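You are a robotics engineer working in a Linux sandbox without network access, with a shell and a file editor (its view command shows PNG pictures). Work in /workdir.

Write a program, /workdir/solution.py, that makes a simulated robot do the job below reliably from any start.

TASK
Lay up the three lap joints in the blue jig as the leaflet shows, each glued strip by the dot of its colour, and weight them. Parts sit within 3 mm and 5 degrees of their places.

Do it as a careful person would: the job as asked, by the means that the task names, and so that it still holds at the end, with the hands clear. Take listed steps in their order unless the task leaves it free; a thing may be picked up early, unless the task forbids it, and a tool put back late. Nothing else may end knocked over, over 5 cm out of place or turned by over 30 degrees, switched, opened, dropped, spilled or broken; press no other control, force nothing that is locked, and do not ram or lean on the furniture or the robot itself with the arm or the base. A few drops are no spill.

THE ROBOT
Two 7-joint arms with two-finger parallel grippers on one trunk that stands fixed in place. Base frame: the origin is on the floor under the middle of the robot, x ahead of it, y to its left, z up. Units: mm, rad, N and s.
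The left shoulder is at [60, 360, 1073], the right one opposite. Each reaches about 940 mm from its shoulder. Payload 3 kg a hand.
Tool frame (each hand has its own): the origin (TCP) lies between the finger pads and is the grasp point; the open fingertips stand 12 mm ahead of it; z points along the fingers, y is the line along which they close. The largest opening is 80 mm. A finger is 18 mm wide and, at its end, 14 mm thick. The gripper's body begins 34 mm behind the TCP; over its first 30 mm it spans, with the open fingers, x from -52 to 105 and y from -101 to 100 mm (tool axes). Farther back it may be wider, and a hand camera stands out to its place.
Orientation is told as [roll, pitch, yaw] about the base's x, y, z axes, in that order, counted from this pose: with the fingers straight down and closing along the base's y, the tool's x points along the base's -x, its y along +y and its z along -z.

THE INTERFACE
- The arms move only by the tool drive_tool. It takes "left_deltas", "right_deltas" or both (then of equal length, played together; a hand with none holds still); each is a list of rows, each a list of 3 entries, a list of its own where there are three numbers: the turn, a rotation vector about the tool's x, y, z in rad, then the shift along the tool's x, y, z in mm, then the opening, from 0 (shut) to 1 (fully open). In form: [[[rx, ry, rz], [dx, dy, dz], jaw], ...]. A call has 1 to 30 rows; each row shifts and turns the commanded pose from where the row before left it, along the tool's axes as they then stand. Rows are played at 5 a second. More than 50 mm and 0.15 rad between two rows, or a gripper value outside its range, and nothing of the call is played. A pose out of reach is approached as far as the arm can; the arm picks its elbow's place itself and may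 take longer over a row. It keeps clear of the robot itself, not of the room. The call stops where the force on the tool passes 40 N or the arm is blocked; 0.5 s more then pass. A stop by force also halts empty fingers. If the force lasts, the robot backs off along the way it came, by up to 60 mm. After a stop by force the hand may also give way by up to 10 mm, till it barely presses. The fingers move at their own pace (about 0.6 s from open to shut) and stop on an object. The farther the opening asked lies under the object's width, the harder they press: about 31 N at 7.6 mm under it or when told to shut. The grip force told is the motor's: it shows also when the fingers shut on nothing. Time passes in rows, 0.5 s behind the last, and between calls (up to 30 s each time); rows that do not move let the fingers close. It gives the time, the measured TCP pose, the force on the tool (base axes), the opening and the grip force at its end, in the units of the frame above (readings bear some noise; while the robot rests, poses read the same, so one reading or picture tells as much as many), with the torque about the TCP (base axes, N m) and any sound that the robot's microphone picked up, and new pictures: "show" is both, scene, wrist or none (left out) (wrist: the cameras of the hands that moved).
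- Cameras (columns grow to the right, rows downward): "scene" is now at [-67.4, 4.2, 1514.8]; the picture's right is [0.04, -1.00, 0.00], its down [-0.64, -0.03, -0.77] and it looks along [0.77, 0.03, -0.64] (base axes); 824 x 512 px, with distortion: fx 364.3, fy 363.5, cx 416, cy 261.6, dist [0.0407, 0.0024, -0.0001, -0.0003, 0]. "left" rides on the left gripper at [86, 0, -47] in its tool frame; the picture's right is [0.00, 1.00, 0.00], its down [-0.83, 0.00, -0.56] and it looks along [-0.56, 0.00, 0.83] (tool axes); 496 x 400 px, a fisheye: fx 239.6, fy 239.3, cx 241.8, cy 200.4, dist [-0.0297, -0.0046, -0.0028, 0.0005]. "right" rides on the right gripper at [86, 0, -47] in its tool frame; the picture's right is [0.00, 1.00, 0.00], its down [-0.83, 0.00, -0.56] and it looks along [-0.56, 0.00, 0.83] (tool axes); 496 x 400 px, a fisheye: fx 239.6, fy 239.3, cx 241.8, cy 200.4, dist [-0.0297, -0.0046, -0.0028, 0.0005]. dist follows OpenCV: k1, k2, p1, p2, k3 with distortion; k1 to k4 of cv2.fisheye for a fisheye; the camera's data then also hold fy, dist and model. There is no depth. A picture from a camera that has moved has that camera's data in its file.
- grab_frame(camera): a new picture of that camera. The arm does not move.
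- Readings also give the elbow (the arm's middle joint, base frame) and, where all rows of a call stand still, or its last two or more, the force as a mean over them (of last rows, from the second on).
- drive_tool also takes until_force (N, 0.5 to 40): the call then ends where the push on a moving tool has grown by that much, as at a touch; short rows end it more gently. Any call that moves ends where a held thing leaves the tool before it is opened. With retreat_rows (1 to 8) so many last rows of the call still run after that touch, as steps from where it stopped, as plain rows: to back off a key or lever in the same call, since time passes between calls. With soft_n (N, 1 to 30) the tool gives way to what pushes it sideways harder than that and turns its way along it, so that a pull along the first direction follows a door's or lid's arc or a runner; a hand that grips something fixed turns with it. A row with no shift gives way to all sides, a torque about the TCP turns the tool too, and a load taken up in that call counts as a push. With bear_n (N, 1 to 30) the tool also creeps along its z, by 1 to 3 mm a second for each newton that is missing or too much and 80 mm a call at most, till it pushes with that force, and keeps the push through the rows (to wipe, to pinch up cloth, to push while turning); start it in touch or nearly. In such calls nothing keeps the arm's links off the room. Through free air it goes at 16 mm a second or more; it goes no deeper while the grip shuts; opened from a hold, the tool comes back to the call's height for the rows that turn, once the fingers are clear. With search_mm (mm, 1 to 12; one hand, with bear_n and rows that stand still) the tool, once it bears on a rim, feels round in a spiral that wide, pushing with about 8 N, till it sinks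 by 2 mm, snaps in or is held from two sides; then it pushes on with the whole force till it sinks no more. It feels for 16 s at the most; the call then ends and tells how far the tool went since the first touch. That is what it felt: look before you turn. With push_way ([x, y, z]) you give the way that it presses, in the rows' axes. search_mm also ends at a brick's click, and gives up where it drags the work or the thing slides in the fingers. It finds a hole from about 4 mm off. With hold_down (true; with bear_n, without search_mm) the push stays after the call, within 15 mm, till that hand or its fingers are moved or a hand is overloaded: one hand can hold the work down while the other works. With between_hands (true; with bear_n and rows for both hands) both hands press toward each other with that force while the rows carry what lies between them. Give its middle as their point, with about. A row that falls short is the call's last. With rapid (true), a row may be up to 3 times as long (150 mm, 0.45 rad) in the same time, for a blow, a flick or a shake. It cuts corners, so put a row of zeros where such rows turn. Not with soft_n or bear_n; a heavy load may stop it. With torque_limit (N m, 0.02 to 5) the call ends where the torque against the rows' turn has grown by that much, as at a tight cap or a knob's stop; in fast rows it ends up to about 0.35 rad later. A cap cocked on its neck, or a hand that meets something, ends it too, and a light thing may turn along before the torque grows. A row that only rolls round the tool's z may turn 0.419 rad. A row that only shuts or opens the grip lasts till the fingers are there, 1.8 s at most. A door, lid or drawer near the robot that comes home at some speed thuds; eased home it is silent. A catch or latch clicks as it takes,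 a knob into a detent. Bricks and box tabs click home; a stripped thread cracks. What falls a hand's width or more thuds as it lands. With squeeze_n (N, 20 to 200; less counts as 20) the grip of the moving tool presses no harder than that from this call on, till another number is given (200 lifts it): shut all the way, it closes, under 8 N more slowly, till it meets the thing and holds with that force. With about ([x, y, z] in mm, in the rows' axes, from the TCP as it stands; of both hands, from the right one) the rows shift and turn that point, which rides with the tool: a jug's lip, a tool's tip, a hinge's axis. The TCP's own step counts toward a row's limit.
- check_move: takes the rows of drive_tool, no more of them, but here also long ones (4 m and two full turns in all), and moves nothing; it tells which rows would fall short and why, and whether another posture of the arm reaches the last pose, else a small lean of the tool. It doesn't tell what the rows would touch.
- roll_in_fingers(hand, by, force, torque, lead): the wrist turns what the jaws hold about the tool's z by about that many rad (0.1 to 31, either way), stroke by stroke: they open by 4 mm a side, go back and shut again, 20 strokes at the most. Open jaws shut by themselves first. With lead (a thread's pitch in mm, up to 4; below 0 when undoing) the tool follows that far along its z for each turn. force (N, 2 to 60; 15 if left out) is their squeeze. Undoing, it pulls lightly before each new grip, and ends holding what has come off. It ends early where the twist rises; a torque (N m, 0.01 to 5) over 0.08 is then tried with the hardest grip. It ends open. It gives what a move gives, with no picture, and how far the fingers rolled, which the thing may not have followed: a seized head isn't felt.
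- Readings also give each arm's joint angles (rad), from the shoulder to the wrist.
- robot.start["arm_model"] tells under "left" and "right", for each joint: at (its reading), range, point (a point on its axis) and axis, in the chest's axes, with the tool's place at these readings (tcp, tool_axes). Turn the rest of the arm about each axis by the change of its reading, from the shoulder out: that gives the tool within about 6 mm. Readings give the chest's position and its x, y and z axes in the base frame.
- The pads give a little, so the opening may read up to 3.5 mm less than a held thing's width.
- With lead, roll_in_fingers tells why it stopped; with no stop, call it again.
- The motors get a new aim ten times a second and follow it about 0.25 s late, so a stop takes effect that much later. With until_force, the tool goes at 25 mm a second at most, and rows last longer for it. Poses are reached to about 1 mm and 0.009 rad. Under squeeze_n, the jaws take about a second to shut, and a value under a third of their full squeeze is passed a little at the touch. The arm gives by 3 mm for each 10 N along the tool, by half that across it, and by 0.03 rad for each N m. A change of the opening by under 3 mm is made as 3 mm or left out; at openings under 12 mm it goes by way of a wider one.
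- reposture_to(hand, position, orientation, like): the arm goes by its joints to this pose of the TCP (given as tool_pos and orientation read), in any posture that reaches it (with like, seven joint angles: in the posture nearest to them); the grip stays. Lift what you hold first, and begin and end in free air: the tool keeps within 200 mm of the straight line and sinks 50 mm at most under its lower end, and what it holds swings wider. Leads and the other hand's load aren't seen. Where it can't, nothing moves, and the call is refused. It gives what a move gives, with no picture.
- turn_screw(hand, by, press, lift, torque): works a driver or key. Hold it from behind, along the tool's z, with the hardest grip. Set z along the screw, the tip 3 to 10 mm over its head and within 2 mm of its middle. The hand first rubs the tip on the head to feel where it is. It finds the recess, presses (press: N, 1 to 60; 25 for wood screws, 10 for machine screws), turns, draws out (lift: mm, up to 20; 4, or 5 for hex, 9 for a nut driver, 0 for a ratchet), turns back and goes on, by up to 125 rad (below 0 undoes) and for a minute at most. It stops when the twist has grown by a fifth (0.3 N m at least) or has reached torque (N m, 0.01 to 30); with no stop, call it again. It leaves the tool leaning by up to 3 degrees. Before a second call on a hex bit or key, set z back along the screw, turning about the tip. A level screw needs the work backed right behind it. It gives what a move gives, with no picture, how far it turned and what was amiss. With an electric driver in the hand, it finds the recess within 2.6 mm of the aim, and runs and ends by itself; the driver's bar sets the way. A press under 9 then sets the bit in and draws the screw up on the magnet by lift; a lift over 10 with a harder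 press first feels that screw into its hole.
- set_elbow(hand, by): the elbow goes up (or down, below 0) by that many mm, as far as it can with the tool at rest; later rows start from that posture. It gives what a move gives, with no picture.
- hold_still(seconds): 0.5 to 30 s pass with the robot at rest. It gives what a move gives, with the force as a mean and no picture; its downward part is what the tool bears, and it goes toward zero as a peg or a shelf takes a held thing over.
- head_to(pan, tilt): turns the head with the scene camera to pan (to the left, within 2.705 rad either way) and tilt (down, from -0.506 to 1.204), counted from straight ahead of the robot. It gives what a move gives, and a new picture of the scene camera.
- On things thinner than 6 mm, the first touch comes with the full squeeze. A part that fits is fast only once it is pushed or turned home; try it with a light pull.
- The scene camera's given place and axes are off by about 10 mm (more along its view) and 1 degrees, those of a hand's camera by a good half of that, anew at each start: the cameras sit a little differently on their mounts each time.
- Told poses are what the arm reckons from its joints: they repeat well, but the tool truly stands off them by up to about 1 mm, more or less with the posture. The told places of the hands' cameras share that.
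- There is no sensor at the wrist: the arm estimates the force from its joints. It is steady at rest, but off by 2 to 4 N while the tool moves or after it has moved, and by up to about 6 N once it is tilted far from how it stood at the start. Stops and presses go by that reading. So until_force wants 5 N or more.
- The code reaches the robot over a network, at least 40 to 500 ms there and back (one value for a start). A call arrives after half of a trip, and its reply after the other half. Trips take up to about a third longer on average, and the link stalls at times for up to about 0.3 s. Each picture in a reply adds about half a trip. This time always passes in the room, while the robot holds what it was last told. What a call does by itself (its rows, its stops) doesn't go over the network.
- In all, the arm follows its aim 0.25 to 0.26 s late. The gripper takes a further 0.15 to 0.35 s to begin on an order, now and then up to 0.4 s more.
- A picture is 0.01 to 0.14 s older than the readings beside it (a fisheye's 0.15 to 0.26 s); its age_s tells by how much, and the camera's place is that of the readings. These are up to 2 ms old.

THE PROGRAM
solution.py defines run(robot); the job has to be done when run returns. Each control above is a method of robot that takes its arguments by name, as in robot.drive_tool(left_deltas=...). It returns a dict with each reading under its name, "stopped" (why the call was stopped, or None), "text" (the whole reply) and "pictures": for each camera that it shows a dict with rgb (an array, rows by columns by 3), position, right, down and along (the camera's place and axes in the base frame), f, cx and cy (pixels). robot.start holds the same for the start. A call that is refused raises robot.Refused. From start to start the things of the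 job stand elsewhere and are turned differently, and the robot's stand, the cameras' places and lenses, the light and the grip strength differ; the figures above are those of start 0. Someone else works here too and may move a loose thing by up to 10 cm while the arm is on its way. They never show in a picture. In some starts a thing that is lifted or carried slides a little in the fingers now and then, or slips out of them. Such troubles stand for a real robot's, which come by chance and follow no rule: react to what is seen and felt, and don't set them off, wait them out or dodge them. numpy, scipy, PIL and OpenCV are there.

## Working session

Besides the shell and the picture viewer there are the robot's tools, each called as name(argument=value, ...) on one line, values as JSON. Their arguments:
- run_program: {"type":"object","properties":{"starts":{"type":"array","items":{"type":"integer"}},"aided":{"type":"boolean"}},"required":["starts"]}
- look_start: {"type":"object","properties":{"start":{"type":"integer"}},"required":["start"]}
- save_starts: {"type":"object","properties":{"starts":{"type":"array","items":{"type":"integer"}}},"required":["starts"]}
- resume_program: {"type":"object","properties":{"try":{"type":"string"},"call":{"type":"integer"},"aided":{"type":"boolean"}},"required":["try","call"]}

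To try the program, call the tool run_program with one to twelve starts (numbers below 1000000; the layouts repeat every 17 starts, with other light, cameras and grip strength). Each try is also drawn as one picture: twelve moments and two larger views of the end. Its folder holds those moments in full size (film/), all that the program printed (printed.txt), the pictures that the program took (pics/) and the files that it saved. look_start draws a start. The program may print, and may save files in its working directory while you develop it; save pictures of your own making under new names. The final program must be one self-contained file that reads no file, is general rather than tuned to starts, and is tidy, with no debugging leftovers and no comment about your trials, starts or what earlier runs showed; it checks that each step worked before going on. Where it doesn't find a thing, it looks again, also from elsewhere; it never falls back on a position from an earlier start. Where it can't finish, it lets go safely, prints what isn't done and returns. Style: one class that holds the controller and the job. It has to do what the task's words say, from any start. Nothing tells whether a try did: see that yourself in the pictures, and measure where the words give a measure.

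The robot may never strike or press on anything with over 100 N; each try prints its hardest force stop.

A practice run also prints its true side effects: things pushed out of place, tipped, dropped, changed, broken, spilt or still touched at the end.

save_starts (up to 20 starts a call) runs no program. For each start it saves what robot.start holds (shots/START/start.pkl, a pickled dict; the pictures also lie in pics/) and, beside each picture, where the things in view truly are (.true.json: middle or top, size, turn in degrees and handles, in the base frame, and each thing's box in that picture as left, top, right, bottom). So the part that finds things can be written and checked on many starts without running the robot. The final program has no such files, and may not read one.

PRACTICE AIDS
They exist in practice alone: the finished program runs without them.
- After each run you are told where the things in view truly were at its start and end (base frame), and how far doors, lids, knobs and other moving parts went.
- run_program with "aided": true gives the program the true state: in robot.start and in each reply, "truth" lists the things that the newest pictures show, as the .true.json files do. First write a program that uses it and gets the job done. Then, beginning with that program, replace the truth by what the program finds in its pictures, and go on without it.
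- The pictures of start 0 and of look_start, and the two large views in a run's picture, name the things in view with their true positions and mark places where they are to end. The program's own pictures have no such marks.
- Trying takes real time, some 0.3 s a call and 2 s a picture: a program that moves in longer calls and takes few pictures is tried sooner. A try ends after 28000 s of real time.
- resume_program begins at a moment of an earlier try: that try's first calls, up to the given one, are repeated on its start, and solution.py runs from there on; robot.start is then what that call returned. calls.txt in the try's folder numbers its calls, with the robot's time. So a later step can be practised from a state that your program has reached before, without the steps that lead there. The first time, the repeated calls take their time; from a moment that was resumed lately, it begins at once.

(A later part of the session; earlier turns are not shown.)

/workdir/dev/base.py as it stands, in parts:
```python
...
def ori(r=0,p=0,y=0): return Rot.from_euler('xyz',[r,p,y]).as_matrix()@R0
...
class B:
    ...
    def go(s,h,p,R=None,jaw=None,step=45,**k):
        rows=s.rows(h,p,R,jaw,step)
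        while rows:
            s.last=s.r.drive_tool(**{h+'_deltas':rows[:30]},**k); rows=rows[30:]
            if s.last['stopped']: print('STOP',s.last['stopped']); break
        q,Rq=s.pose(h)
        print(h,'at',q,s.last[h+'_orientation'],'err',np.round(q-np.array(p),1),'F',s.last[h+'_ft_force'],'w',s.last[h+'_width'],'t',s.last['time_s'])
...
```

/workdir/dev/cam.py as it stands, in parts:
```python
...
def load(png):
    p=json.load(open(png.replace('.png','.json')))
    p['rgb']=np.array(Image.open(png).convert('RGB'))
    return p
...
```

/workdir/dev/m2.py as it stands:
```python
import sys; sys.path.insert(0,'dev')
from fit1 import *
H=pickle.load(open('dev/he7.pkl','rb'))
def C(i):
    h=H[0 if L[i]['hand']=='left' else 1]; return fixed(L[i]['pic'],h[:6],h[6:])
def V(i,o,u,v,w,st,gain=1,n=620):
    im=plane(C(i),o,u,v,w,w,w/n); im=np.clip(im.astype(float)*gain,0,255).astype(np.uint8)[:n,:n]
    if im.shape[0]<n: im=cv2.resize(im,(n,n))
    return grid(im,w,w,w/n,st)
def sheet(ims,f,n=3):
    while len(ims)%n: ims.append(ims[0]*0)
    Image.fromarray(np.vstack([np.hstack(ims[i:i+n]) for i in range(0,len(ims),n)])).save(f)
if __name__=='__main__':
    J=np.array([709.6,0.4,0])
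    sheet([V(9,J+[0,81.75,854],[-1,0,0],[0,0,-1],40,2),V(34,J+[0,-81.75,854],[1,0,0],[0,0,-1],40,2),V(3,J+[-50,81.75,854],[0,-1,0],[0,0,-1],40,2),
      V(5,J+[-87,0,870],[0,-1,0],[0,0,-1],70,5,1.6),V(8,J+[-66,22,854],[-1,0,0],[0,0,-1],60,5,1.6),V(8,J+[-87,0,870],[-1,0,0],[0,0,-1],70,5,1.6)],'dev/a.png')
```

View /workdir/dev/a.png

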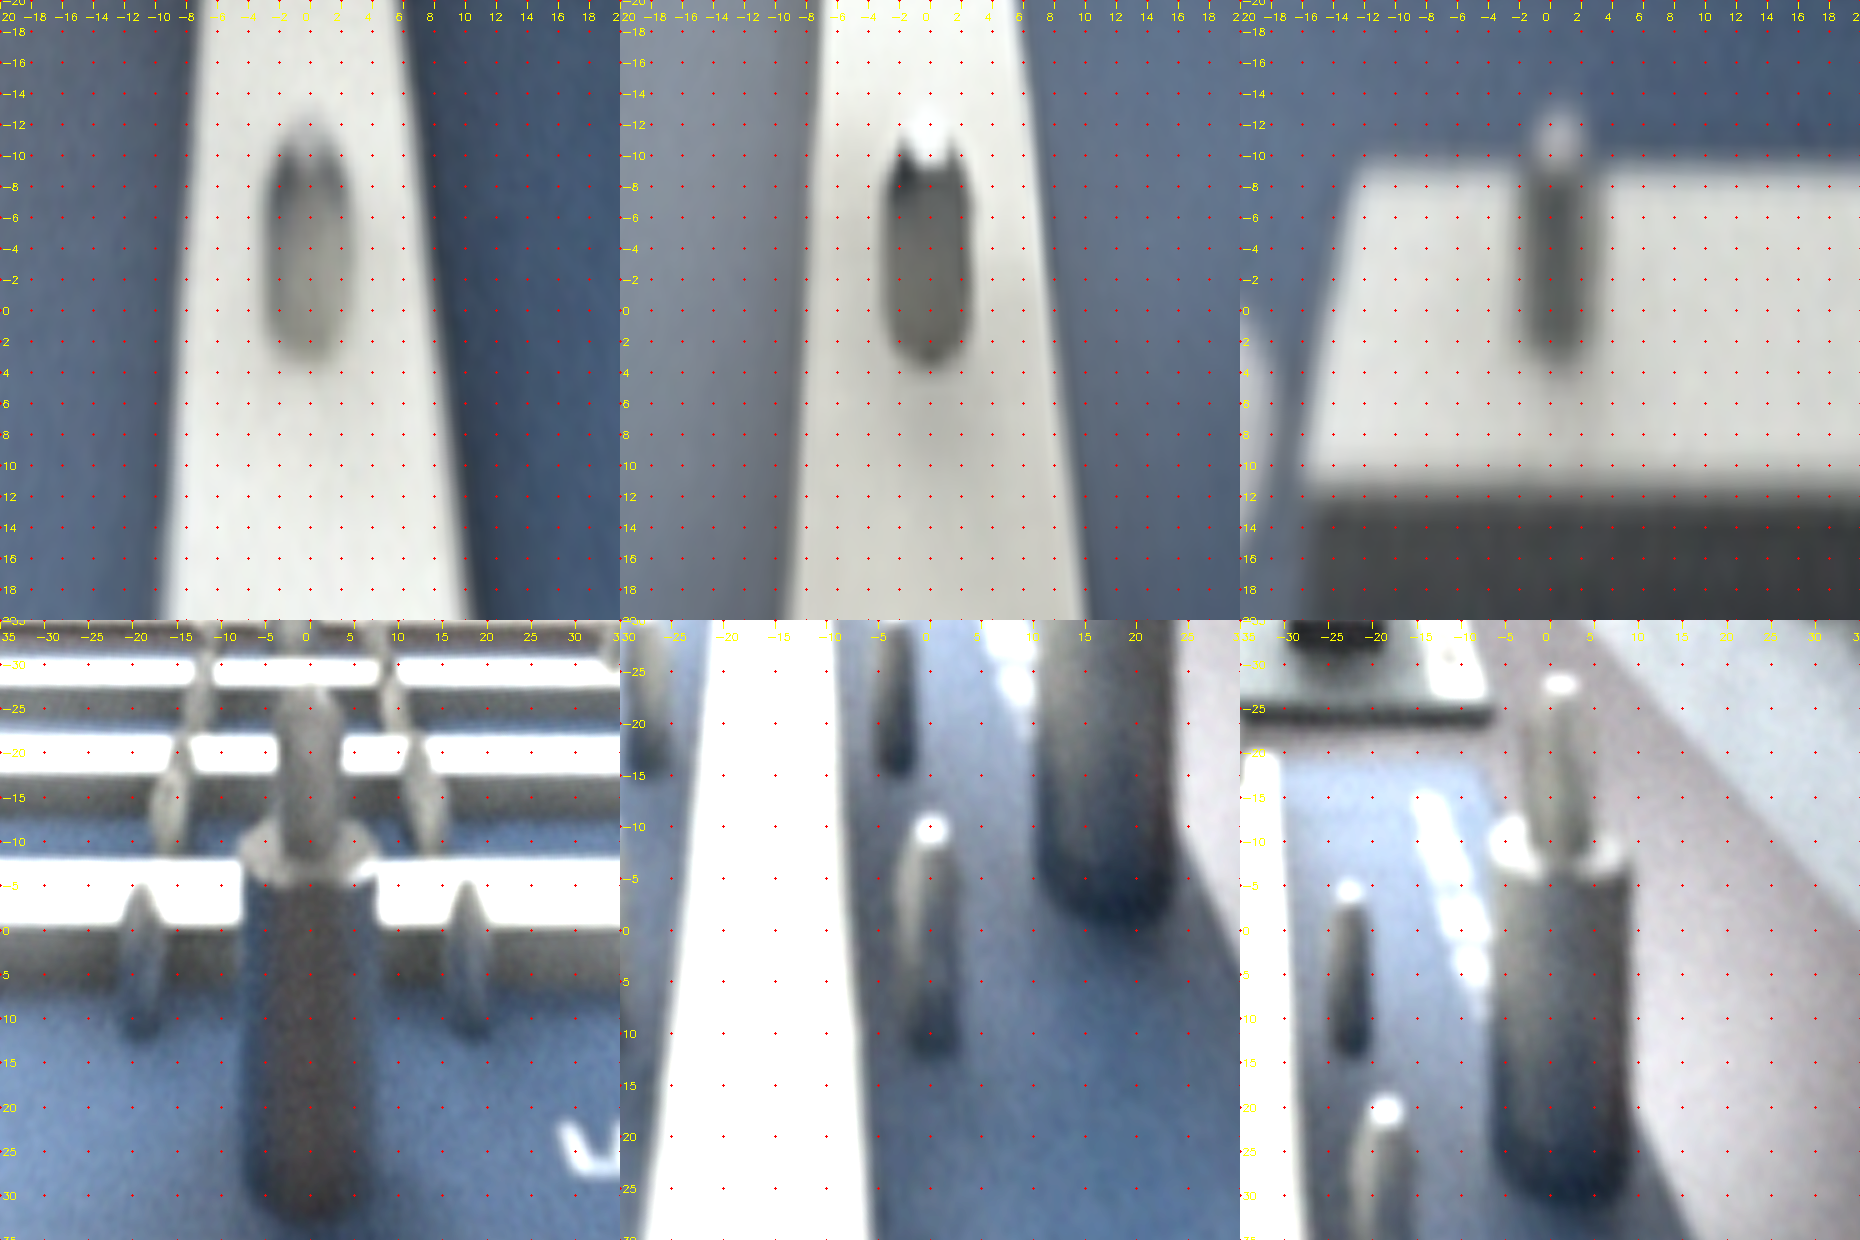

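```bash
cd /workdir; cat > dev/m3.py <<'EOF'
import sys; sys.path.insert(0,'dev')
from m2 import *
def ax(deg):
    a=np.radians(deg); return np.array([np.cos(a),np.sin(a),0]),np.array([-np.sin(a),np.cos(a),0])
u,v=ax(-98); z=np.array([0,0,1.])
ims=[V(19,[709,241,848],u,-v,130,10),V(20,[725,359,848],u,-v,130,10),V(20,np.array([725,359,848])-38*u,u,-v,40,2)]
ims+=[V(21,np.array([725,359,848])-45*u,-v,-z,50,5,2)]
u,v=ax(-95)
ims+=[V(24,[686,-290,849],u,-v,50,2),V(29,[682,-345,847],v,-z,50,2,1.5),V(24,[626,-285,856],u,-v,220,10,2),V(24,np.array([626,-285,856])-72*u,u,-v,70,5,2.5),V(25,[752,-295,880],u,-z,100,5,1.5)]
sheet(ims,'dev/a.png')
EOF
python3 dev/m3.py
```

```text
(no output)
```

View /workdir/dev/a.png

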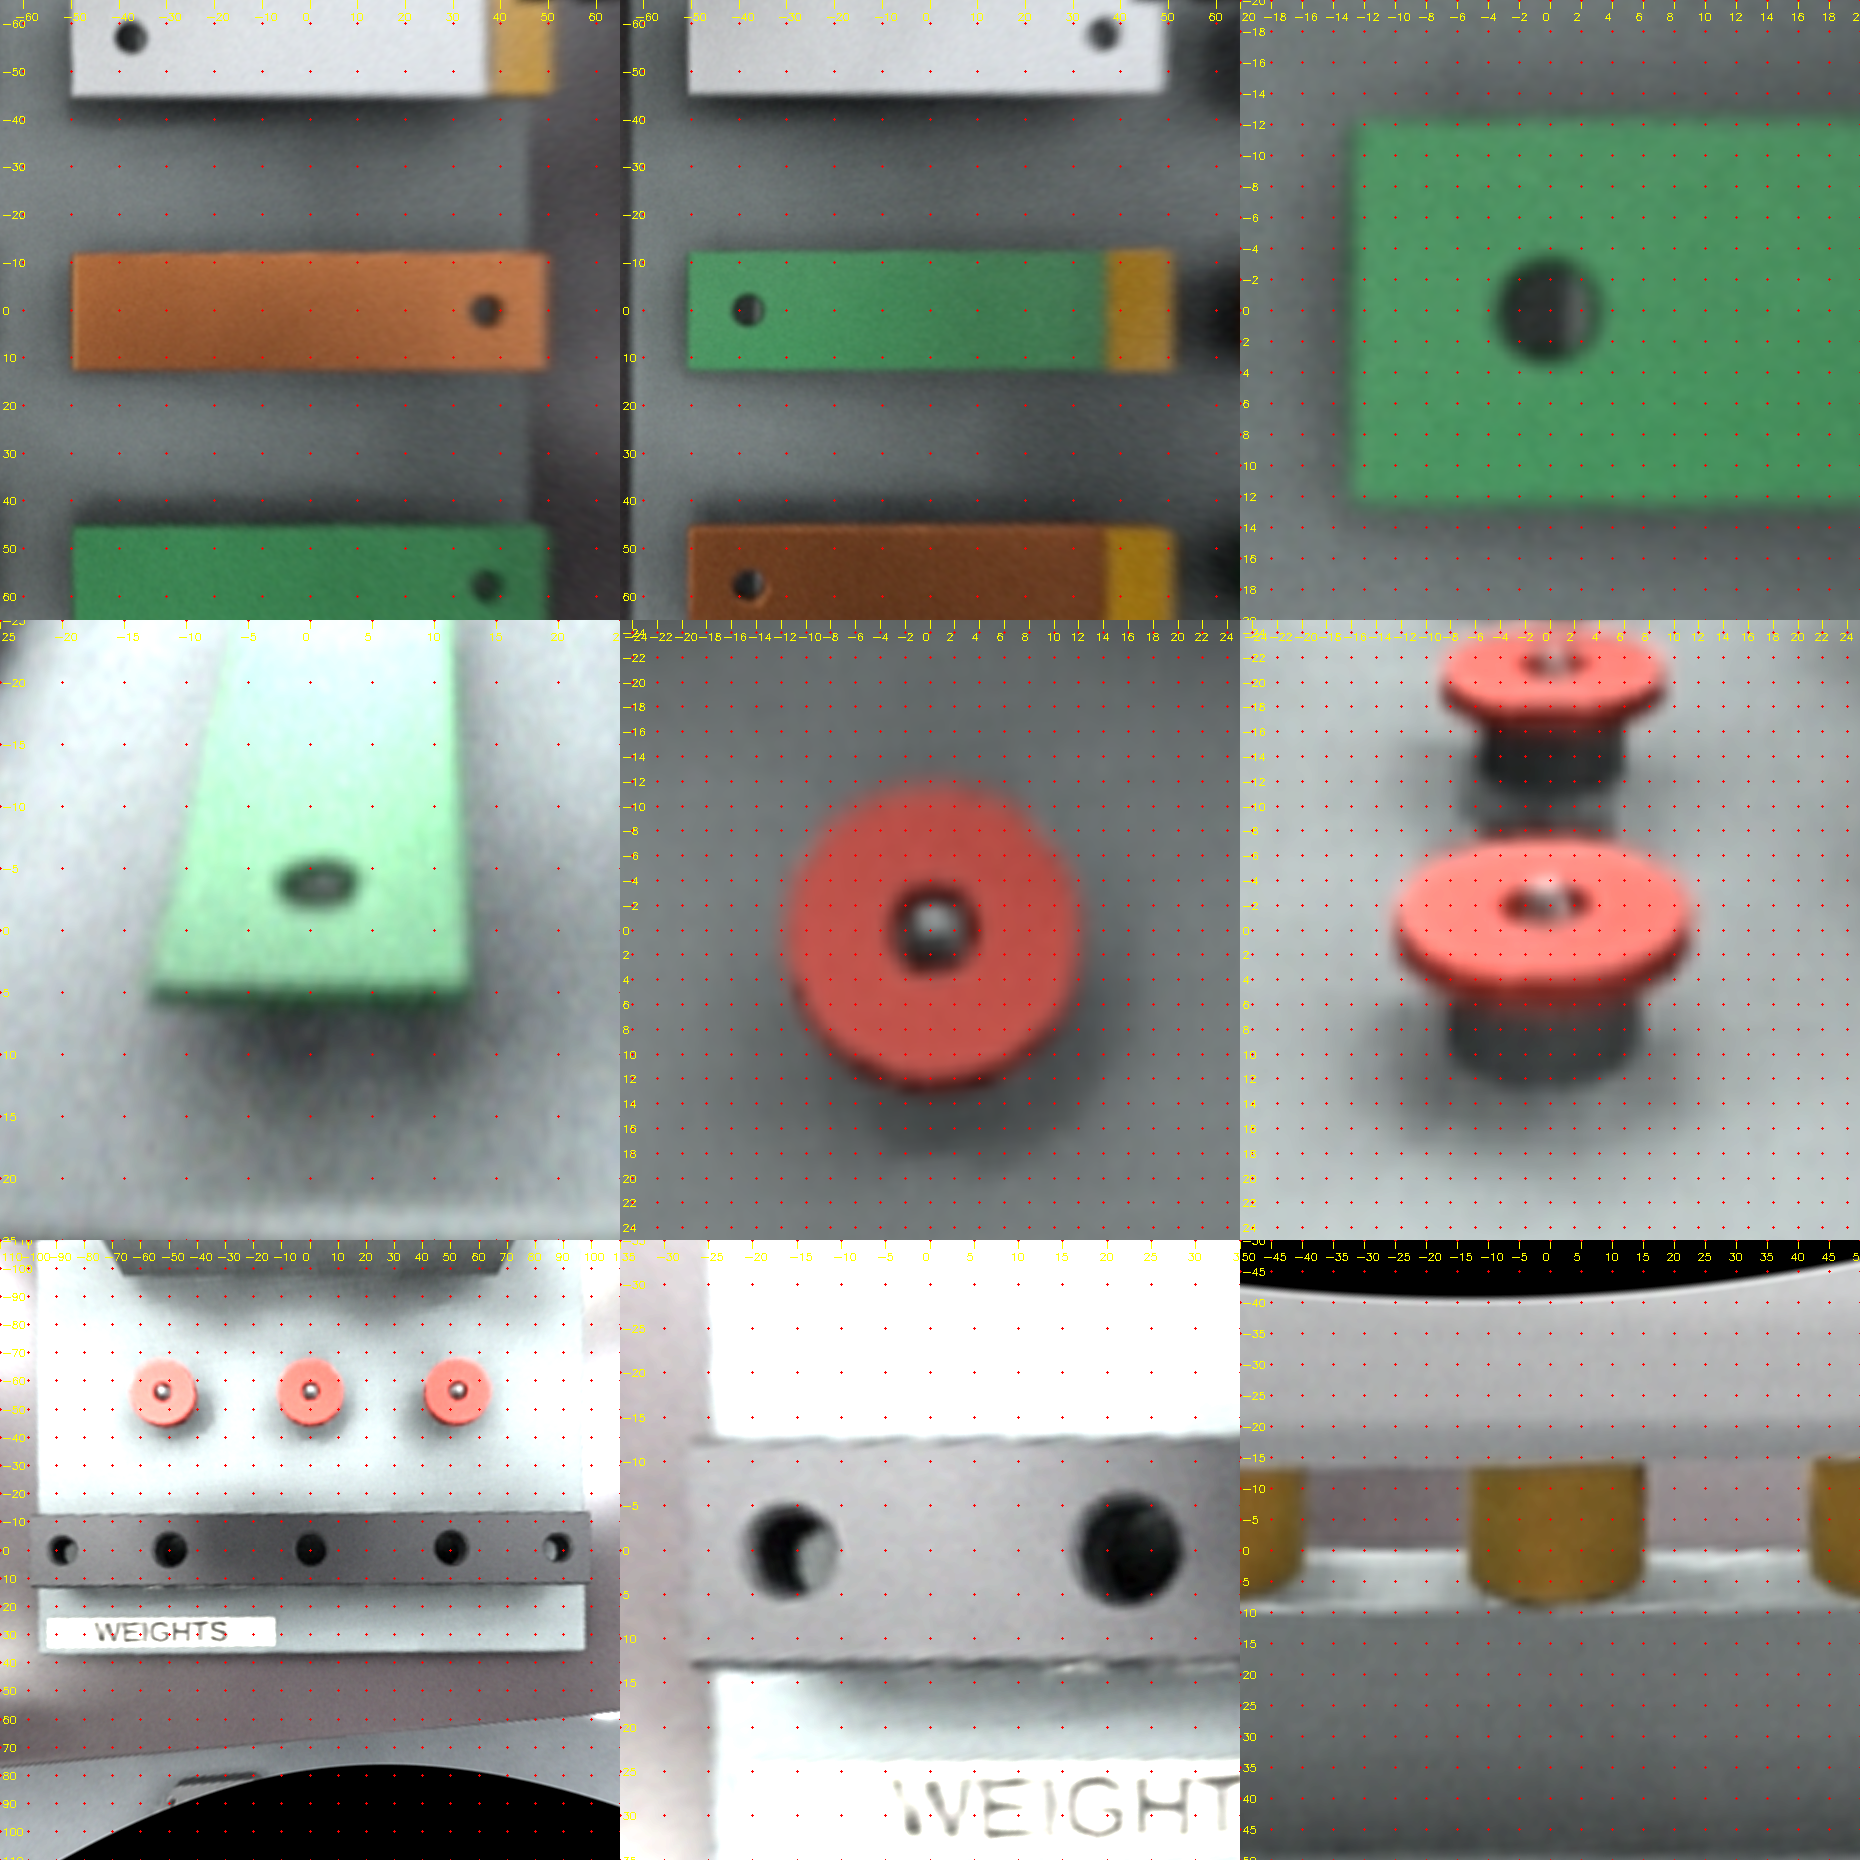

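```bash
cd /workdir; cat > dev/lay.py <<'EOF'
import json,numpy as np
from scipy.spatial.transform import Rotation as Rot
def layout(s):
    T={}
    for c in ['scene','left','right']:
        for t in json.load(open(f'/workdir/shots/{s}/pics/000_{c}.true.json'))['things']:
            T[(t['name'],tuple(t['centre']))]=t
    return list(T.values())
SH={'L':np.array([60,360,1073.]),'R':np.array([60,-360,1073.])}
def margin(h,p,zt):
    c=p-207*zt-SH[h]; a=c@zt; r=np.linalg.norm(c-a*zt)
    return 719.4-np.hypot(a,r-88)
def ax(deg):
    a=np.radians(deg); return np.array([np.cos(a),np.sin(a),0]),np.array([-np.sin(a),np.cos(a),0])
Z=np.array([0,0,1.])
if __name__=='__main__':
  for s in range(17):
    T=layout(s); N={t['name']:t for t in T}
    j=N['bonding jig']; J=np.array(j['centre'][:2]+[0]); u,v=ax(j['yaw'])
    print('== layout',s,j['centre'][:2],j['yaw'])
    for kind,sg in (('glued',-1),('plain',1)):
        line=''
        for k,m in ((1,'laminate'),(0,'copper'),(-1,'aluminium')):
            t=N[f'{kind} {m} strip']; su,sv=ax(t['yaw']); S=np.array(t['centre'][:2]+[0])
            for h in 'LR':
                best=None
                for th in (0,5,-5,10,-10,15,-15,20,-20,25,-25,30,-30,35,-35):  # + = hand leans to the hole end
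                    r=np.radians(th); lo=max(38,39*np.tan(-r)+21/np.cos(r)+7)
                    for g in np.arange(lo,80,3):
                        zt=-np.cos(r)*Z-np.sin(r)*sg*u; m1=margin(h,J+sg*g*u+50*k*v+862*Z,zt)
                        zt=-np.cos(r)*Z-np.sin(r)*sg*su; m2=margin(h,S+sg*(g-43.75)*su+854*Z,zt)
                        mm=min(m1,m2)
                        if best is None or (best[0]<8 and mm>best[0]): best=(mm,th,g,m1,m2)
                line+=f' {h}:{best[0]:4.0f}({best[1]:3d},{best[2]:.0f})'
            line+=' |'
        print('  ',kind,line)
    line=''
    for nm,uu,zz in (('disc',81.75,862),('weight',0,915),):
        line+=nm+' '
        for k in (1,0,-1):
            line+=' '.join(f"{h}{margin(h,J+uu*u+50*k*v+zz*Z,-Z):4.0f}" for h in 'LR')+' | '
    print('  ',line)
    print('   picks', ' '.join(f"{t['name'][:1]}{margin('R',np.array(t['centre'][:2]+[t['foot_top_z'][1]+5]),-Z):4.0f}" for t in sorted(T,key=lambda t:t['name']) if t['name'] in('spacer disc','plunger weight','guide bar')))
EOF
python3 dev/lay.py
```

```text
== layout 0 [710.0, 50.0] -90.0
   glued  L:  56(  0,38) R:-142(-35,60) | L: 103(  0,38) R:-101(-35,60) | L:  73(  0,38) R:-110(-35,60) |
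   plain  L:  26(  0,38) R:   9( 35,71) | L:  70(  0,38) R: -34( 35,77) | L:  80(  0,38) R:-153( 35,77) |
   disc L   5 R  34 | L  48 R  79 | L  91 R 123 | weight L  40 R  -5 | L  85 R  37 | L 130 R  79 | 
   picks g 201 p  61 p  78 p  92 s 125 s 143 s 157
== layout 1 [710.0, 0.0] -90.0
   glued  L:  37(  0,38) R:-107(-35,60) | L:  82(  0,38) R: -62(-35,60) | L:  88(  0,38) R: -90(-35,60) |
   plain  L:  11( -5,38) R:   9( 20,65) | L:  45(  0,38) R: -17( 35,77) | L:  87(  0,38) R:-126( 35,77) |
   disc L -20 R  54 | L  21 R 100 | L  62 R 146 | weight L  19 R  19 | L  63 R  63 | L 106 R 106 | 
   picks g 185 p  49 p  58 p  64 s 115 s 125 s 131
== layout 2 [704.0, -164.0] -172.0
   glued  L: -32(-35,60) R:   2(-35,60) | L:   6(-35,60) R:  15(-10,38) | L:  11(-10,38) R:  10(-20,44) |
   plain  L:   8( 10,77) R:  65(  0,38) | L:   8(  0,47) R:  19(  0,38) | L:  40(  0,38) R: -15( 35,77) |
   disc L  -9 R 222 | L  30 R 215 | L  69 R 204 | weight L -62 R 138 | L -24 R 132 | L  11 R 123 | 
   picks g 216 p 101 p  91 p  78 s 168 s 158 s 143
== layout 3 [710.0, -150.0] -90.0
   glued  L:   9( 15,74) R:   3(-35,60) | L:   9(  0,47) R:  15(-10,38) | L:  44(  0,38) R:   9(-15,39) |
   plain  L: -33(-35,60) R:  65(  0,38) | L:   8(-35,60) R:  21(  0,38) | L:  18(-10,38) R: -12( 35,77) |
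   disc L-109 R  96 | L -72 R 145 | L -35 R 194 | weight L -60 R  75 | L -20 R 122 | L  18 R 170 | 
   picks g 192 p  59 p  65 p  66 s 127 s 132 s 133
== layout 4 [760.0, -100.0] -90.0
   glued  L:   8( 35,77) R: -32(-35,60) | L:   8(  0,74) R:  10(-30,54) | L:  32(  0,38) R: -19(-35,60) |
   plain  L: -49(-35,60) R:  25(  0,38) | L:  -6(-35,60) R:   9(  5,68) | L:   9(-10,38) R: -53( 35,77) |
   disc L-118 R  36 | L -78 R  85 | L -39 R 133 | weight L -74 R  12 | L -32 R  59 | L   9 R 105 | 
   picks g 163 p  33 p  36 p  34 s 101 s 103 s 101
== layout 5 [760.0, 50.0] -90.0
   glued  L:  10(  0,38) R:-141(-35,60) | L:  56(  0,38) R: -97(-35,60) | L:  58(  0,38) R:-115(-35,60) |
   plain  L:   8(-25,48) R:   9( 35,77) | L:  26(  0,38) R: -39( 35,77) | L:  70(  0,38) R:-154( 35,77) |
   disc L -39 R -11 | L   5 R  34 | L  48 R  79 | weight L  -6 R -49 | L  40 R  -5 | L  85 R  37 | 
   picks g 145 p   7 p  21 p  33 s  72 s  87 s  98
== layout 6 [710.0, -50.0] -90.0
   glued  L:  15(  0,38) R: -47(-35,60) | L:  58(  0,38) R: -18(-35,60) | L:  95(  0,38) R:  13(-30,54) |
   plain  L:  12(-25,48) R:  10(  0,38) | L:  18(  0,38) R:   9(  0,74) | L:  59(  0,38) R: -38( 35,77) |
   disc L -48 R  71 | L  -8 R 118 | L  32 R 165 | weight L  -5 R  40 | L  37 R  85 | L  79 R 130 | 
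   picks g 243 p 114 p 116 p 112 s 181 s 183 s 180
== layout 7 [710.0, 0.0] -90.0
   glued  L:  37(  0,38) R:-104(-35,60) | L:  82(  0,38) R: -70(-35,60) | L:  89(  0,38) R: -53(-35,60) |
   plain  L:  11( -5,38) R:  10( 10,74) | L:  45(  0,38) R:   9( 30,68) | L:  83(  0,38) R:-103( 35,77) |
   disc L -20 R  54 | L  21 R 100 | L  62 R 146 | weight L  19 R  19 | L  63 R  63 | L 106 R 106 | 
   picks g 236 p  99 p 111 p 119 s 164 s 177 s 185
== layout 8 [710.0, -50.0] -90.0
   glued  L:  15(  0,38) R: -62(-35,60) | L:  58(  0,38) R: -21(-35,60) | L:  96(  0,38) R: -31(-35,60) |
   plain  L:  12(-25,48) R:  10(  0,53) | L:  18(  0,38) R:   8( 15,68) | L:  59(  0,38) R: -73( 35,77) |
   disc L -48 R  71 | L  -8 R 118 | L  32 R 165 | weight L  -5 R  40 | L  37 R  85 | L  79 R 130 | 
   picks g 230 p 107 p 104 p  96 s 174 s 170 s 163
== layout 9 [710.0, -100.0] -90.0
   glued  L:   8(  0,74) R: -45(-35,60) | L:  32(  0,38) R:   2(-35,60) | L:  59(  0,38) R: -41(-35,60) |
   plain  L:  -6(-35,60) R:  17(  0,38) | L:   9(-10,38) R:   9( 15,74) | L:  28(  0,38) R: -70( 35,77) |
   disc L -78 R  85 | L -39 R 133 | L  -1 R 181 | weight L -32 R  59 | L   9 R 105 | L  50 R 151 | 
   picks g 189 p  60 p  62 p  60 s 127 s 129 s 127
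== layout 10 [760.0, 50.0] -90.0
   glued  L:  10(  0,38) R:-183(-35,60) | L:  56(  0,38) R:-147(-35,60) | L:  45(  0,38) R:-138(-35,60) |
   plain  L:   8(-25,48) R: -20( 35,77) | L:  26(  0,38) R: -62( 35,77) | L:  36(  0,38) R:-186( 35,77) |
   disc L -39 R -11 | L   5 R  34 | L  48 R  79 | weight L  -6 R -49 | L  40 R  -5 | L  85 R  37 | 
   picks g 149 p  31 p  24 p  13 s  99 s  90 s  78
== layout 11 [710.0, 50.0] -90.0
   glued  L:  56(  0,38) R:-139(-35,60) | L: 103(  0,38) R:-109(-35,60) | L: 120(  0,38) R: -79(-35,60) |
   plain  L:  26(  0,38) R:   9( 25,71) | L:  70(  0,38) R:  -4( 35,77) | L: 101(  0,38) R:-133( 35,77) |
   disc L   5 R  34 | L  48 R  79 | L  91 R 123 | weight L  40 R  -5 | L  85 R  37 | L 130 R  79 | 
   picks g 214 p  80 p  89 p  92 s 146 s 156 s 160
== layout 12 [760.0, 0.0] -90.0
   glued  L:   9(  5,68) R:-137(-35,60) | L:  37(  0,38) R: -93(-35,60) | L:  12(  0,38) R:-117(-35,60) |
   plain  L:  -5(-35,60) R:   7( 35,77) | L:  11( -5,38) R: -42( 35,77) | L:  30(  0,38) R:-154( 35,77) |
   disc L -63 R   7 | L -20 R  54 | L  21 R 100 | weight L -26 R -26 | L  19 R  19 | L  63 R  63 | 
   picks g 177 p  43 p  50 p  53 s 109 s 117 s 120
== layout 13 [760.0, 0.0] -90.0
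   glued  L:   9(  5,68) R:-137(-35,60) | L:  37(  0,38) R: -94(-35,60) | L:  27(  0,38) R:-114(-35,60) |
   plain  L:  -5(-35,60) R:   9( 35,77) | L:  11( -5,38) R: -39( 35,77) | L:  42(  0,38) R:-153( 35,77) |
   disc L -63 R   7 | L -20 R  54 | L  21 R 100 | weight L -26 R -26 | L  19 R  19 | L  63 R  63 | 
   picks g 128 p  -9 p   3 p  11 s  57 s  69 s  77
== layout 14 [710.0, -50.0] -90.0
   glued  L:  15(  0,38) R: -23(-35,60) | L:  58(  0,38) R:   9(-25,48) | L:  93(  0,38) R:   8(-35,60) |
   plain  L:  12(-25,48) R:  38(  0,38) | L:  18(  0,38) R:  10(  0,59) | L:  59(  0,38) R: -34( 35,77) |
   disc L -48 R  71 | L  -8 R 118 | L  32 R 165 | weight L  -5 R  40 | L  37 R  85 | L  79 R 130 | 
   picks g 202 p  72 p  75 p  73 s 140 s 142 s 139
== layout 15 [710.0, -100.0] -90.0
   glued  L:   8(  0,74) R:   2(-35,60) | L:  32(  0,38) R:  10(-10,38) | L:  74(  0,38) R:  12(-15,39) |
   plain  L:  -6(-35,60) R:  63(  0,38) | L:   9(-10,38) R:  20(  0,38) | L:  28(  0,38) R: -10( 35,77) |
   disc L -78 R  85 | L -39 R 133 | L  -1 R 181 | weight L -32 R  59 | L   9 R 105 | L  50 R 151 | 
   picks g 198 p  94 p  79 p  59 s 159 s 142 s 120
== layout 16 [760.0, 0.0] -90.0
   glued  L:   9(  5,68) R:-106(-35,60) | L:  37(  0,38) R: -62(-35,60) | L:  58(  0,38) R: -85(-35,60) |
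   plain  L:  -5(-35,60) R:   9( 15,74) | L:  11( -5,38) R: -10( 35,77) | L:  45(  0,38) R:-122( 35,77) |
   disc L -63 R   7 | L -20 R  54 | L  21 R 100 | weight L -26 R -26 | L  19 R  19 | L  63 R  63 | 
   picks g 154 p  21 p  26 p  28 s  88 s  94 s  94
```

```bash
cd /workdir; cat dev/base.py > solution.py; cat >> solution.py <<'EOF'
def run(robot):
    b=B(robot); log=[]
    def shot(h,tag):
        r=b.last=robot.hold_still(seconds=.5); r['pictures']=robot.grab_frame(camera=h)['pictures']
        log.append(dict(tag=tag,hand=h,pos=r[h+'_tool_pos'],ori=r[h+'_orientation'],q=r[h+'_joint angles'],w=r[h+'_width'],pic=r['pictures'][h],truth=r.get('truth')))
    def R(y,pt=0,r=0): return Rot.from_euler('z',y).as_matrix()@ori(r,pt,0)
    def grip(h,j,**k):
        b.jaw[h]=j; b.last=robot.drive_tool(**{h+'_deltas':[[[0,0,0],[0,0,0],j]]*2},**k); print('grip',b.last[h+'_width'],b.last[h+'_grasp_force'],b.last[h+'_ft_force'],b.last['time_s'])
    b.go('right',[450,-450,1150],ori())
    L='left'; y=np.radians(-98)
    def tr(name):
        t=robot.grab_frame(camera='scene').get('truth')
        print([ (x['name'],x['centre'],x['yaw'],x['tilt'],x['foot_top_z']) for x in t if name in x['name']])
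    for (x,yy,name,roll,pt) in ((709,241,'plain copper',0,0),(652,248,'plain laminate',.14,0),(709,241,'plain copper',.14,0),(709,241,'plain copper',0,.55)):
        Q=R(y,pt,roll); P=np.array([x,yy,847.])-Q[:,2]*(7 if not pt else 4)
        b.go(L,P+[0,0,50],Q,.45); b.go(L,P,Q,step=10); shot(L,'pre'); grip(L,0); shot(L,'grip')
        b.go(L,P+[0,0,30],Q,step=10); shot(L,'lift'); tr(name)
        b.last=robot.hold_still(seconds=30); shot(L,'late'); tr(name); print(b.last['left_width'])
        b.go(L,P+[0,0,.5],Q,step=10); grip(L,.45); b.go(L,P+[0,0,50],Q); tr(name)
    # table touch
    b.go(L,[700,150,900],R(0),0.3); b.go(L,[700,150,850],R(0)); print(b.last['text'])
    b.go(L,[700,150,835],R(0),step=1,until_force=6); print(b.last['text'])
    b.last=robot.drive_tool(left_deltas=[[[0,0,0],[0,0,0],.3]]*2); print(b.last['left_tool_pos'],b.last['left_ft_force'])
    b.last=robot.drive_tool(left_deltas=[[[0,0,0],[0,0,-2],.3]]); print(b.last['left_tool_pos'],b.last['left_ft_force'])
    for k in range(6):
        b.last=robot.drive_tool(left_deltas=[[[0,0,0],[0,0,-5],.3]]); print(b.last['left_tool_pos'],b.last['left_orientation'],b.last['left_ft_force'])
    for k in range(6):
        b.last=robot.drive_tool(left_deltas=[[[0,0,0],[.3,0,0],.3]]); print(b.last['left_tool_pos'],b.last['left_orientation'],b.last['left_ft_force'])
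    b.go(L,[700,150,950],R(0),1); b.go(L,[520,300,1100],ori())
    H='right'; Q=R(np.radians(85)); P=np.array([747,-350,897.])
    b.go(H,P+[0,0,60],Q,.6); shot(H,'wpre'); b.go(H,P,Q,step=10); grip(H,0); shot(H,'wgrip'); b.go(H,P+[0,0,50],Q,step=10); shot(H,'wlift'); print(b.last['text'])
    b.go(H,P+[0,-90,50],Q); shot(H,'wlift'); b.go(H,P+[0,0,50],Q); b.go(H,P+[0,0,50],Q);b.go(H,P+[0,0,1],Q,step=5); grip(H,.6); b.go(H,P+[0,0,70],Q)
    pickle.dump(log,open('log.pkl','wb'))
EOF
```

```text
(no output)
```

run_program(starts=[7], aided=true)

```text
start 7: the program ran to its end; ended at 263 s after 114 calls; force stops 0; side effects: none; picture: runs/006_start7/film.png
truly, at the start (base frame, mm): bonding jig middle [710.0, 0.0, 864.0], turned -90.0 degrees; glued aluminium strip middle [767.0, 233.0, 847.0], turned -98.0 degrees; spacer disc middle [691.0, -235.0, 847.0], turned -95.0 degrees; plain aluminium strip middle [783.0, 351.0, 847.0], turned -98.0 degrees; plunger weight middle [757.0, -241.0, 873.0], turned -95.0 degrees; glued copper strip middle [668.0, 367.0, 847.0], turned -98.0 degrees; spacer disc middle [686.0, -290.0, 847.0], turned -95.0 degrees; plain copper strip middle [709.0, 241.0, 847.0], turned -98.0 degrees; plunger weight middle [752.0, -295.0, 873.0], turned -95.0 degrees; glued laminate strip middle [725.0, 359.0, 847.0], turned -98.0 degrees; spacer disc middle [682.0, -345.0, 847.0], turned -95.0 degrees; plain laminate strip middle [652.0, 248.0, 847.0], turned -98.0 degrees; plunger weight middle [747.0, -350.0, 873.0], turned -95.0 degrees; guide bar middle [626.0, -285.0, 851.0], turned -95.0 degrees; parts board middle [682.0, -290.0, 853.0], turned -95.0 degrees; parts board middle [711.0, 301.0, 838.0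], turned -98.0 degrees
truly, at the end (base frame, mm): bonding jig middle [710.0, 0.0, 864.0], turned -90.0 degrees; glued aluminium strip middle [771.0, 232.0, 847.0], turned -96.0 degrees; spacer disc middle [691.0, -235.0, 847.0], turned -95.0 degrees; plain aluminium strip middle [785.0, 350.0, 847.0], turned -98.0 degrees; plunger weight middle [757.0, -241.0, 873.0], turned -95.0 degrees; glued copper strip middle [670.0, 366.0, 847.0], turned -98.0 degrees; spacer disc middle [686.0, -290.0, 847.0], turned -95.0 degrees; plain copper strip middle [710.0, 242.0, 847.0], turned -98.0 degrees; plunger weight middle [752.0, -295.0, 873.0], turned -95.0 degrees; glued laminate strip middle [728.0, 358.0, 847.0], turned -98.0 degrees; spacer disc middle [682.0, -345.0, 847.0], turned -95.0 degrees; plain laminate strip middle [653.0, 247.0, 847.0], turned -98.0 degrees; plunger weight middle [747.0, -350.0, 873.0], turned -95.0 degrees; guide bar middle [626.0, -285.0, 851.0], turned -95.0 degrees; parts board middle [682.0, -290.0, 853.0], turned -95.0 degrees; ageing tube middle [754.0, -599.0, 888.0], turned -90.0 degrees
[0.5, 1.2, -1.2]
[699.8, 150.2, 869.8] [-0.003, 0.001, -0.002] [0.6, 0.5, -1.0]
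[699.9, 150.1, 875.1] [-0.003, 0.001, -0.002] [0.9, -0.2, -0.8]
[699.8, 150.1, 875.0] [-0.003, 0.001, -0.002] [0.9, -0.3, -0.5]
[699.8, 150.1, 875.0] [-0.003, 0.001, -0.002] [1.0, -0.3, -0.4]
[699.8, 150.1, 875.0] [-0.003, 0.001, -0.002] [0.8, -0.2, -0.6]
[698.8, 149.8, 874.8] [-0.003, 0.001, -0.002] [1.1, 0.0, -0.6]
[698.9, 149.9, 874.9] [-0.003, 0.001, -0.002] [0.9, 0.1, -0.8]
[698.9, 149.8, 874.9] [-0.003, 0.001, -0.002] [0.8, 0.1, -1.0]
left at [699.  150.6 950. ] [0.004, 0.0, 0.0] err [-1.   0.6  0. ] F [0.3, 0.6, -0.7] w 79.9 t 234.5
left at [ 520.1  300.9 1099.5] [-0.003, -0.002, -0.003] err [ 0.1  0.9 -0.5] F [0.9, 0.7, -1.0] w 79.9 t 236.7
right at [ 747.3 -349.8  957.5] [-0.003, 0.005, 1.489] err [0.3 0.2 0.5] F [-0.5, 0.2, 0.3] w 48.1 t 239.7
right at [ 747.  -349.7  897.6] [0.004, 0.006, 1.484] err [0.  0.3 0.6] F [0.7, -0.8, 1.1] w 48.1 t 243.8
grip 28.9 43.9 [-0.1, 0.3, 0.2] 246.0
right at [ 746.5 -350.4  946.5] [0.005, -0.002, 1.484] err [-0.5 -0.4 -0.5] F [0.8, 0.3, -1.8] w 28.9 t 249.7
time_s: 251.0
left_tool_pos: [520.7, 300.9, 1099.8]
left_orientation: [-0.002, 0.002, -0.003]
left_ft_force: [0.1, 0.8, -0.8]
left_mean force: [0.16, 0.76, -0.93]
left_wrist_torque: [-0.05, 0.05, -0.05]
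left_width: 79.9
left_grasp_force: 0.1
left_joint angles: [0.295, -0.274, -0.157, 2.29, -0.044, 1.124, 0.161]
left_elbow: [56.9, 374.1, 1399.0]
right_tool_pos: [746.5, -350.3, 946.6]
right_orientation: [0.003, -0.002, 1.484]
right_ft_force: [0.6, 0.5, -1.4]
right_mean force: [0.68, 0.46, -1.35]
right_wrist_torque: [0.05, 0.31, 0.25]
right_width: 28.9
right_grasp_force: 43.8
right_joint angles: [0.066, 0.548, -0.065, 1.616, 0.042, 0.983, -1.494]
right_elbow: [295.0, -350.0, 1299.9]
chest position: [0.2, 0.1, 1073.1]
chest axes: [[1.0, 0.0, 0.0], [0.0, 1.0, 0.0], [0.0, 0.0, 1.0]]
head pan, tilt: [0.026, 0.691]
right at [ 747.5 -439.5  947.7] [-0.003, -0.002, 1.485] err [0.5 0.5 0.7] F [0.5, -0.1, -2.6] w 28.9 t 252.7
right at [ 746.3 -349.7  946.6] [-0.003, 0.003, 1.486] err [-0.7  0.3 -0.4] F [1.3, -1.3, -1.3] w 28.9 t 255.8
right at [ 748.  -349.5  947.8] [0.007, 0.004, 1.477] err [1.  0.5 0.8] F [1.1, -0.7, -2.0] w 28.9 t 256.9
right at [ 746.9 -350.   897.7] [0.0, -0.005, 1.485] err [-0.1  0.  -0.3] F [0.2, -0.4, 0.3] w 28.9 t 259.7
grip 47.7 0.0 [0.2, -0.4, 1.9] 261.2
right at [ 746.6 -350.2  966.7] [-0.005, 0.003, 1.485] err [-0.4 -0.2 -0.3] F [-0.5, -0.9, 0.3] w 47.7 t 262.4
```

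```bash
cd /workdir; grep -v -E "^(right_|chest|head|left_(joint|elbow|wrist|grasp))" runs/006_start7/printed.txt | cut -c1-200
```

```text
right at [ 450.2 -450.2 1150. ] [0.004, -0.002, 0.002] err [ 0.2 -0.2  0. ] F [0.0, 0.7, 0.0] w 79.9 t 2.3
left at [709.7 241.5 904.5] [0.002, 0.0, -1.717] err [0.7 0.5 0.5] F [-0.1, 0.2, 0.1] w 36.3 t 5.7
left at [708.2 240.  854.2] [0.002, 0.0, -1.704] err [-0.8 -1.   0.2] F [0.0, 1.8, 0.6] w 36.3 t 7.8
grip 24.1 44.5 [0.0, 1.8, 0.5] 11.3
left at [709.8 241.5 883.8] [-0.007, -0.001, -1.705] err [ 0.8  0.5 -0.2] F [-0.3, 1.4, -1.6] w 24.1 t 14.6
[('plain copper strip', [710.0, 242.0, 877.0], -98.0, 1, [875.0, 878.0])]
[('plain copper strip', [710.0, 242.0, 877.0], -98.0, 2, [875.0, 878.0])]
24.1
left at [709.4 240.7 854.8] [0.004, 0.0, -1.714] err [ 0.4 -0.3  0.3] F [0.1, 1.5, -0.4] w 24.1 t 51.6
grip 35.9 0.0 [0.2, 1.3, 0.2] 53.2
left at [708.9 241.5 904.4] [0.004, 0.0, -1.714] err [-0.1  0.5  0.4] F [0.4, 1.8, -0.4] w 35.9 t 54.5
[('plain copper strip', [710.0, 242.0, 847.0], -98.0, 0, [846.0, 848.0])]
left at [651.3 247.6 904. ] [0.138, 0.005, -1.707] err [ 0.3 -0.5  0.1] F [-0.2, 1.0, 0.3] w 35.9 t 57.0
left at [651.6 247.8 854.7] [0.136, -0.004, -1.707] err [ 0.6 -0.3  0.8] F [-1.5, 1.8, 3.0] w 35.9 t 59.0
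grip 23.3 44.2 [0.3, 0.1, 2.3] 62.5
left at [650.1 248.1 883.6] [0.143, 0.0, -1.707] err [-0.9 -0.  -0.3] F [0.4, 1.3, -1.3] w 23.3 t 66.5
[('plain laminate strip', [651.0, 250.0, 876.0], -97.0, 0, [875.0, 877.0])]
[('plain laminate strip', [651.0, 250.0, 876.0], -97.0, 0, [875.0, 877.0])]
23.3
left at [650.5 247.2 854.3] [0.143, 0.0, -1.707] err [-0.5 -0.9 -0.1] F [-1.4, 0.4, 3.9] w 23.3 t 103.5
grip 36.3 0.0 [0.2, 0.8, 2.9] 105.0
left at [651.3 248.6 903.2] [0.141, 0.0, -1.714] err [ 0.3  0.5 -0.7] F [-0.9, 1.5, -1.3] w 36.3 t 106.2
[('plain laminate strip', [650.0, 248.0, 847.0], -99.0, 0, [846.0, 848.0])]
left at [708.  241.5 903.4] [0.14, 0.0, -1.707] err [-0.   0.4 -0.5] F [-0.2, 0.2, -0.2] w 36.3 t 108.7
left at [707.3 241.5 854.9] [0.136, 0.0, -1.714] err [-0.7  0.4  1. ] F [-0.7, 1.3, 1.4] w 36.3 t 110.5
grip 23.3 44.0 [0.2, 1.3, 1.1] 114.8
left at [708.5 241.6 883.7] [0.138, 0.0, -1.705] err [ 0.5  0.5 -0.2] F [-0.3, 0.6, -1.2] w 23.3 t 118.1
[('plain copper strip', [710.0, 242.0, 876.0], -98.0, 2, [874.0, 877.0])]
[('plain copper strip', [710.0, 242.0, 876.0], -98.0, 2, [874.0, 877.0])]
23.3
left at [708.2 241.1 855.1] [0.14, 0.002, -1.705] err [ 0.2 -0.   0.7] F [-0.2, 0.8, 0.1] w 23.3 t 155.1
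grip 36.3 0.0 [1.0, 0.2, 1.6] 156.8
left at [706.5 241.8 903.3] [0.145, -0.005, -1.716] err [-1.5  0.7 -0.6] F [0.2, 1.1, 0.2] w 36.3 t 158.1
[('plain copper strip', [708.0, 241.0, 847.0], -98.0, 0, [846.0, 848.0])]
left at [709.9 238.8 900.5] [0.0, 0.549, -1.711] err [ 1.2 -0.1  0.1] F [2.3, 1.4, -0.2] w 36.3 t 160.5
left at [708.8 238.3 853.3] [0.0, 0.552, -1.709] err [ 0.1 -0.6  2.9] F [0.0, 1.7, 6.4] w 36.3 t 162.5
grip 24.1 44.1 [0.9, 0.6, 5.3] 166.0
left at [708.1 239.4 876.8] [-0.011, 0.548, -1.714] err [-0.6  0.5 -3.6] F [1.2, 0.5, -1.4] w 24.1 t 169.3
[('plain copper strip', [708.0, 242.0, 870.0], -98.0, 1, [869.0, 872.0])]
[('plain copper strip', [708.0, 242.0, 870.0], -98.0, 1, [869.0, 872.0])]
24.1
left at [709.2 239.  853.6] [0.002, 0.55, -1.709] err [0.5 0.1 2.7] F [-0.8, 0.6, 5.0] w 24.1 t 206.3
grip 35.9 0.1 [1.0, 0.4, 0.2] 208.4
left at [708.2 239.3 897.5] [0.0, 0.55, -1.711] err [-0.5  0.4 -2.9] F [1.2, 0.6, -1.0] w 35.9 t 209.6
[('plain copper strip', [710.0, 242.0, 847.0], -98.0, 0, [846.0, 848.0])]
left at [700.3 149.2 900.1] [0.003, -0.002, 0.004] err [ 0.3 -0.8  0.1] F [0.9, 1.2, -0.6] w 24.1 t 213.6
left at [699.2 150.2 850.1] [0.003, -0.002, 0.0] err [-0.8  0.2  0.1] F [0.2, 0.3, -1.2] w 24.1 t 214.8
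time_s: 214.8
left_tool_pos: [699.2, 150.2, 850.1]
left_orientation: [0.003, -0.002, 0.0]
left_ft_force: [0.2, 0.3, -1.2]
left_width: 24.1
left joints allow a turn about the tool's z of: [4.363, -2.269]
STOP stopped in row 12 (left hand): the force on the tool changed by as much as was asked; the commanded pose now lies on the row's line, as far along as the tool got
left at [699.9 149.8 842.9] [-0.003, 0.001, -0.002] err [-0.1 -0.2  7.9] F [-0.3, 0.5, 0.4] w 24.1 t 218.0
time_s: 218.0
left_tool_pos: [699.9, 149.8, 842.9]
left_orientation: [-0.003, 0.001, -0.002]
left_ft_force: [-0.3, 0.5, 0.4]
left_width: 24.1
left joints allow a turn about the tool's z of: [4.363, -2.269]
stopped in row 12 (left hand): the force on the tool changed by as much as was asked; the commanded pose now lies on the row's line, as far along as the tool got
[700.0, 150.0, 842.9] [-0.2, 0.8, 0.3]
[700.0, 150.2, 844.2] [0.0, 0.6, -0.4]
[700.2, 150.1, 849.5] [-0.003, 0.001, -0.002] [0.1, 0.2, -1.1]
[699.9, 150.2, 854.5] [-0.003, 0.001, -0.002] [0.3, 1.1, -1.0]
[699.7, 150.0, 859.4] [-0.003, 0.001, -0.002] [0.4, 1.3, -0.9]
[699.8, 150.2, 864.7] [-0.003, 0.001, -0.002] [0.5, 1.2, -1.2]
[699.8, 150.2, 869.8] [-0.003, 0.001, -0.002] [0.6, 0.5, -1.0]
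[699.9, 150.1, 875.1] [-0.003, 0.001, -0.002] [0.9, -0.2, -0.8]
[699.8, 150.1, 875.0] [-0.003, 0.001, -0.002] [0.9, -0.3, -0.5]
[699.8, 150.1, 875.0] [-0.003, 0.001, -0.002] [1.0, -0.3, -0.4]
[699.8, 150.1, 875.0] [-0.003, 0.001, -0.002] [0.8, -0.2, -0.6]
[698.8, 149.8, 874.8] [-0.003, 0.001, -0.002] [1.1, 0.0, -0.6]
[698.9, 149.9, 874.9] [-0.003, 0.001, -0.002] [0.9, 0.1, -0.8]
[698.9, 149.8, 874.9] [-0.003, 0.001, -0.002] [0.8, 0.1, -1.0]
left at [699.  150.6 950. ] [0.004, 0.0, 0.0] err [-1.   0.6  0. ] F [0.3, 0.6, -0.7] w 79.9 t 234.5
left at [ 520.1  300.9 1099.5] [-0.003, -0.002, -0.003] err [ 0.1  0.9 -0.5] F [0.9, 0.7, -1.0] w 79.9 t 236.7
right at [ 747.3 -349.8  957.5] [-0.003, 0.005, 1.489] err [0.3 0.2 0.5] F [-0.5, 0.2, 0.3] w 48.1 t 239.7
right at [ 747.  -349.7  897.6] [0.004, 0.006, 1.484] err [0.  0.3 0.6] F [0.7, -0.8, 1.1] w 48.1 t 243.8
grip 28.9 43.9 [-0.1, 0.3, 0.2] 246.0
right at [ 746.5 -350.4  946.5] [0.005, -0.002, 1.484] err [-0.5 -0.4 -0.5] F [0.8, 0.3, -1.8] w 28.9 t 249.7
time_s: 251.0
left_tool_pos: [520.7, 300.9, 1099.8]
left_orientation: [-0.002, 0.002, -0.003]
left_ft_force: [0.1, 0.8, -0.8]
left_mean force: [0.16, 0.76, -0.93]
left_width: 79.9
right at [ 747.5 -439.5  947.7] [-0.003, -0.002, 1.485] err [0.5 0.5 0.7] F [0.5, -0.1, -2.6] w 28.9 t 252.7
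right at [ 746.3 -349.7  946.6] [-0.003, 0.003, 1.486] err [-0.7  0.3 -0.4] F [1.3, -1.3, -1.3] w 28.9 t 255.8
right at [ 748.  -349.5  947.8] [0.007, 0.004, 1.477] err [1.  0.5 0.8] F [1.1, -0.7, -2.0] w 28.9 t 256.9
right at [ 746.9 -350.   897.7] [0.0, -0.005, 1.485] err [-0.1  0.  -0.3] F [0.2, -0.4, 0.3] w 28.9 t 259.7
grip 47.7 0.0 [0.2, -0.4, 1.9] 261.2
right at [ 746.6 -350.2  966.7] [-0.005, 0.003, 1.485] err [-0.4 -0.2 -0.3] F [-0.5, -0.9, 0.3] w 47.7 t 262.4
```

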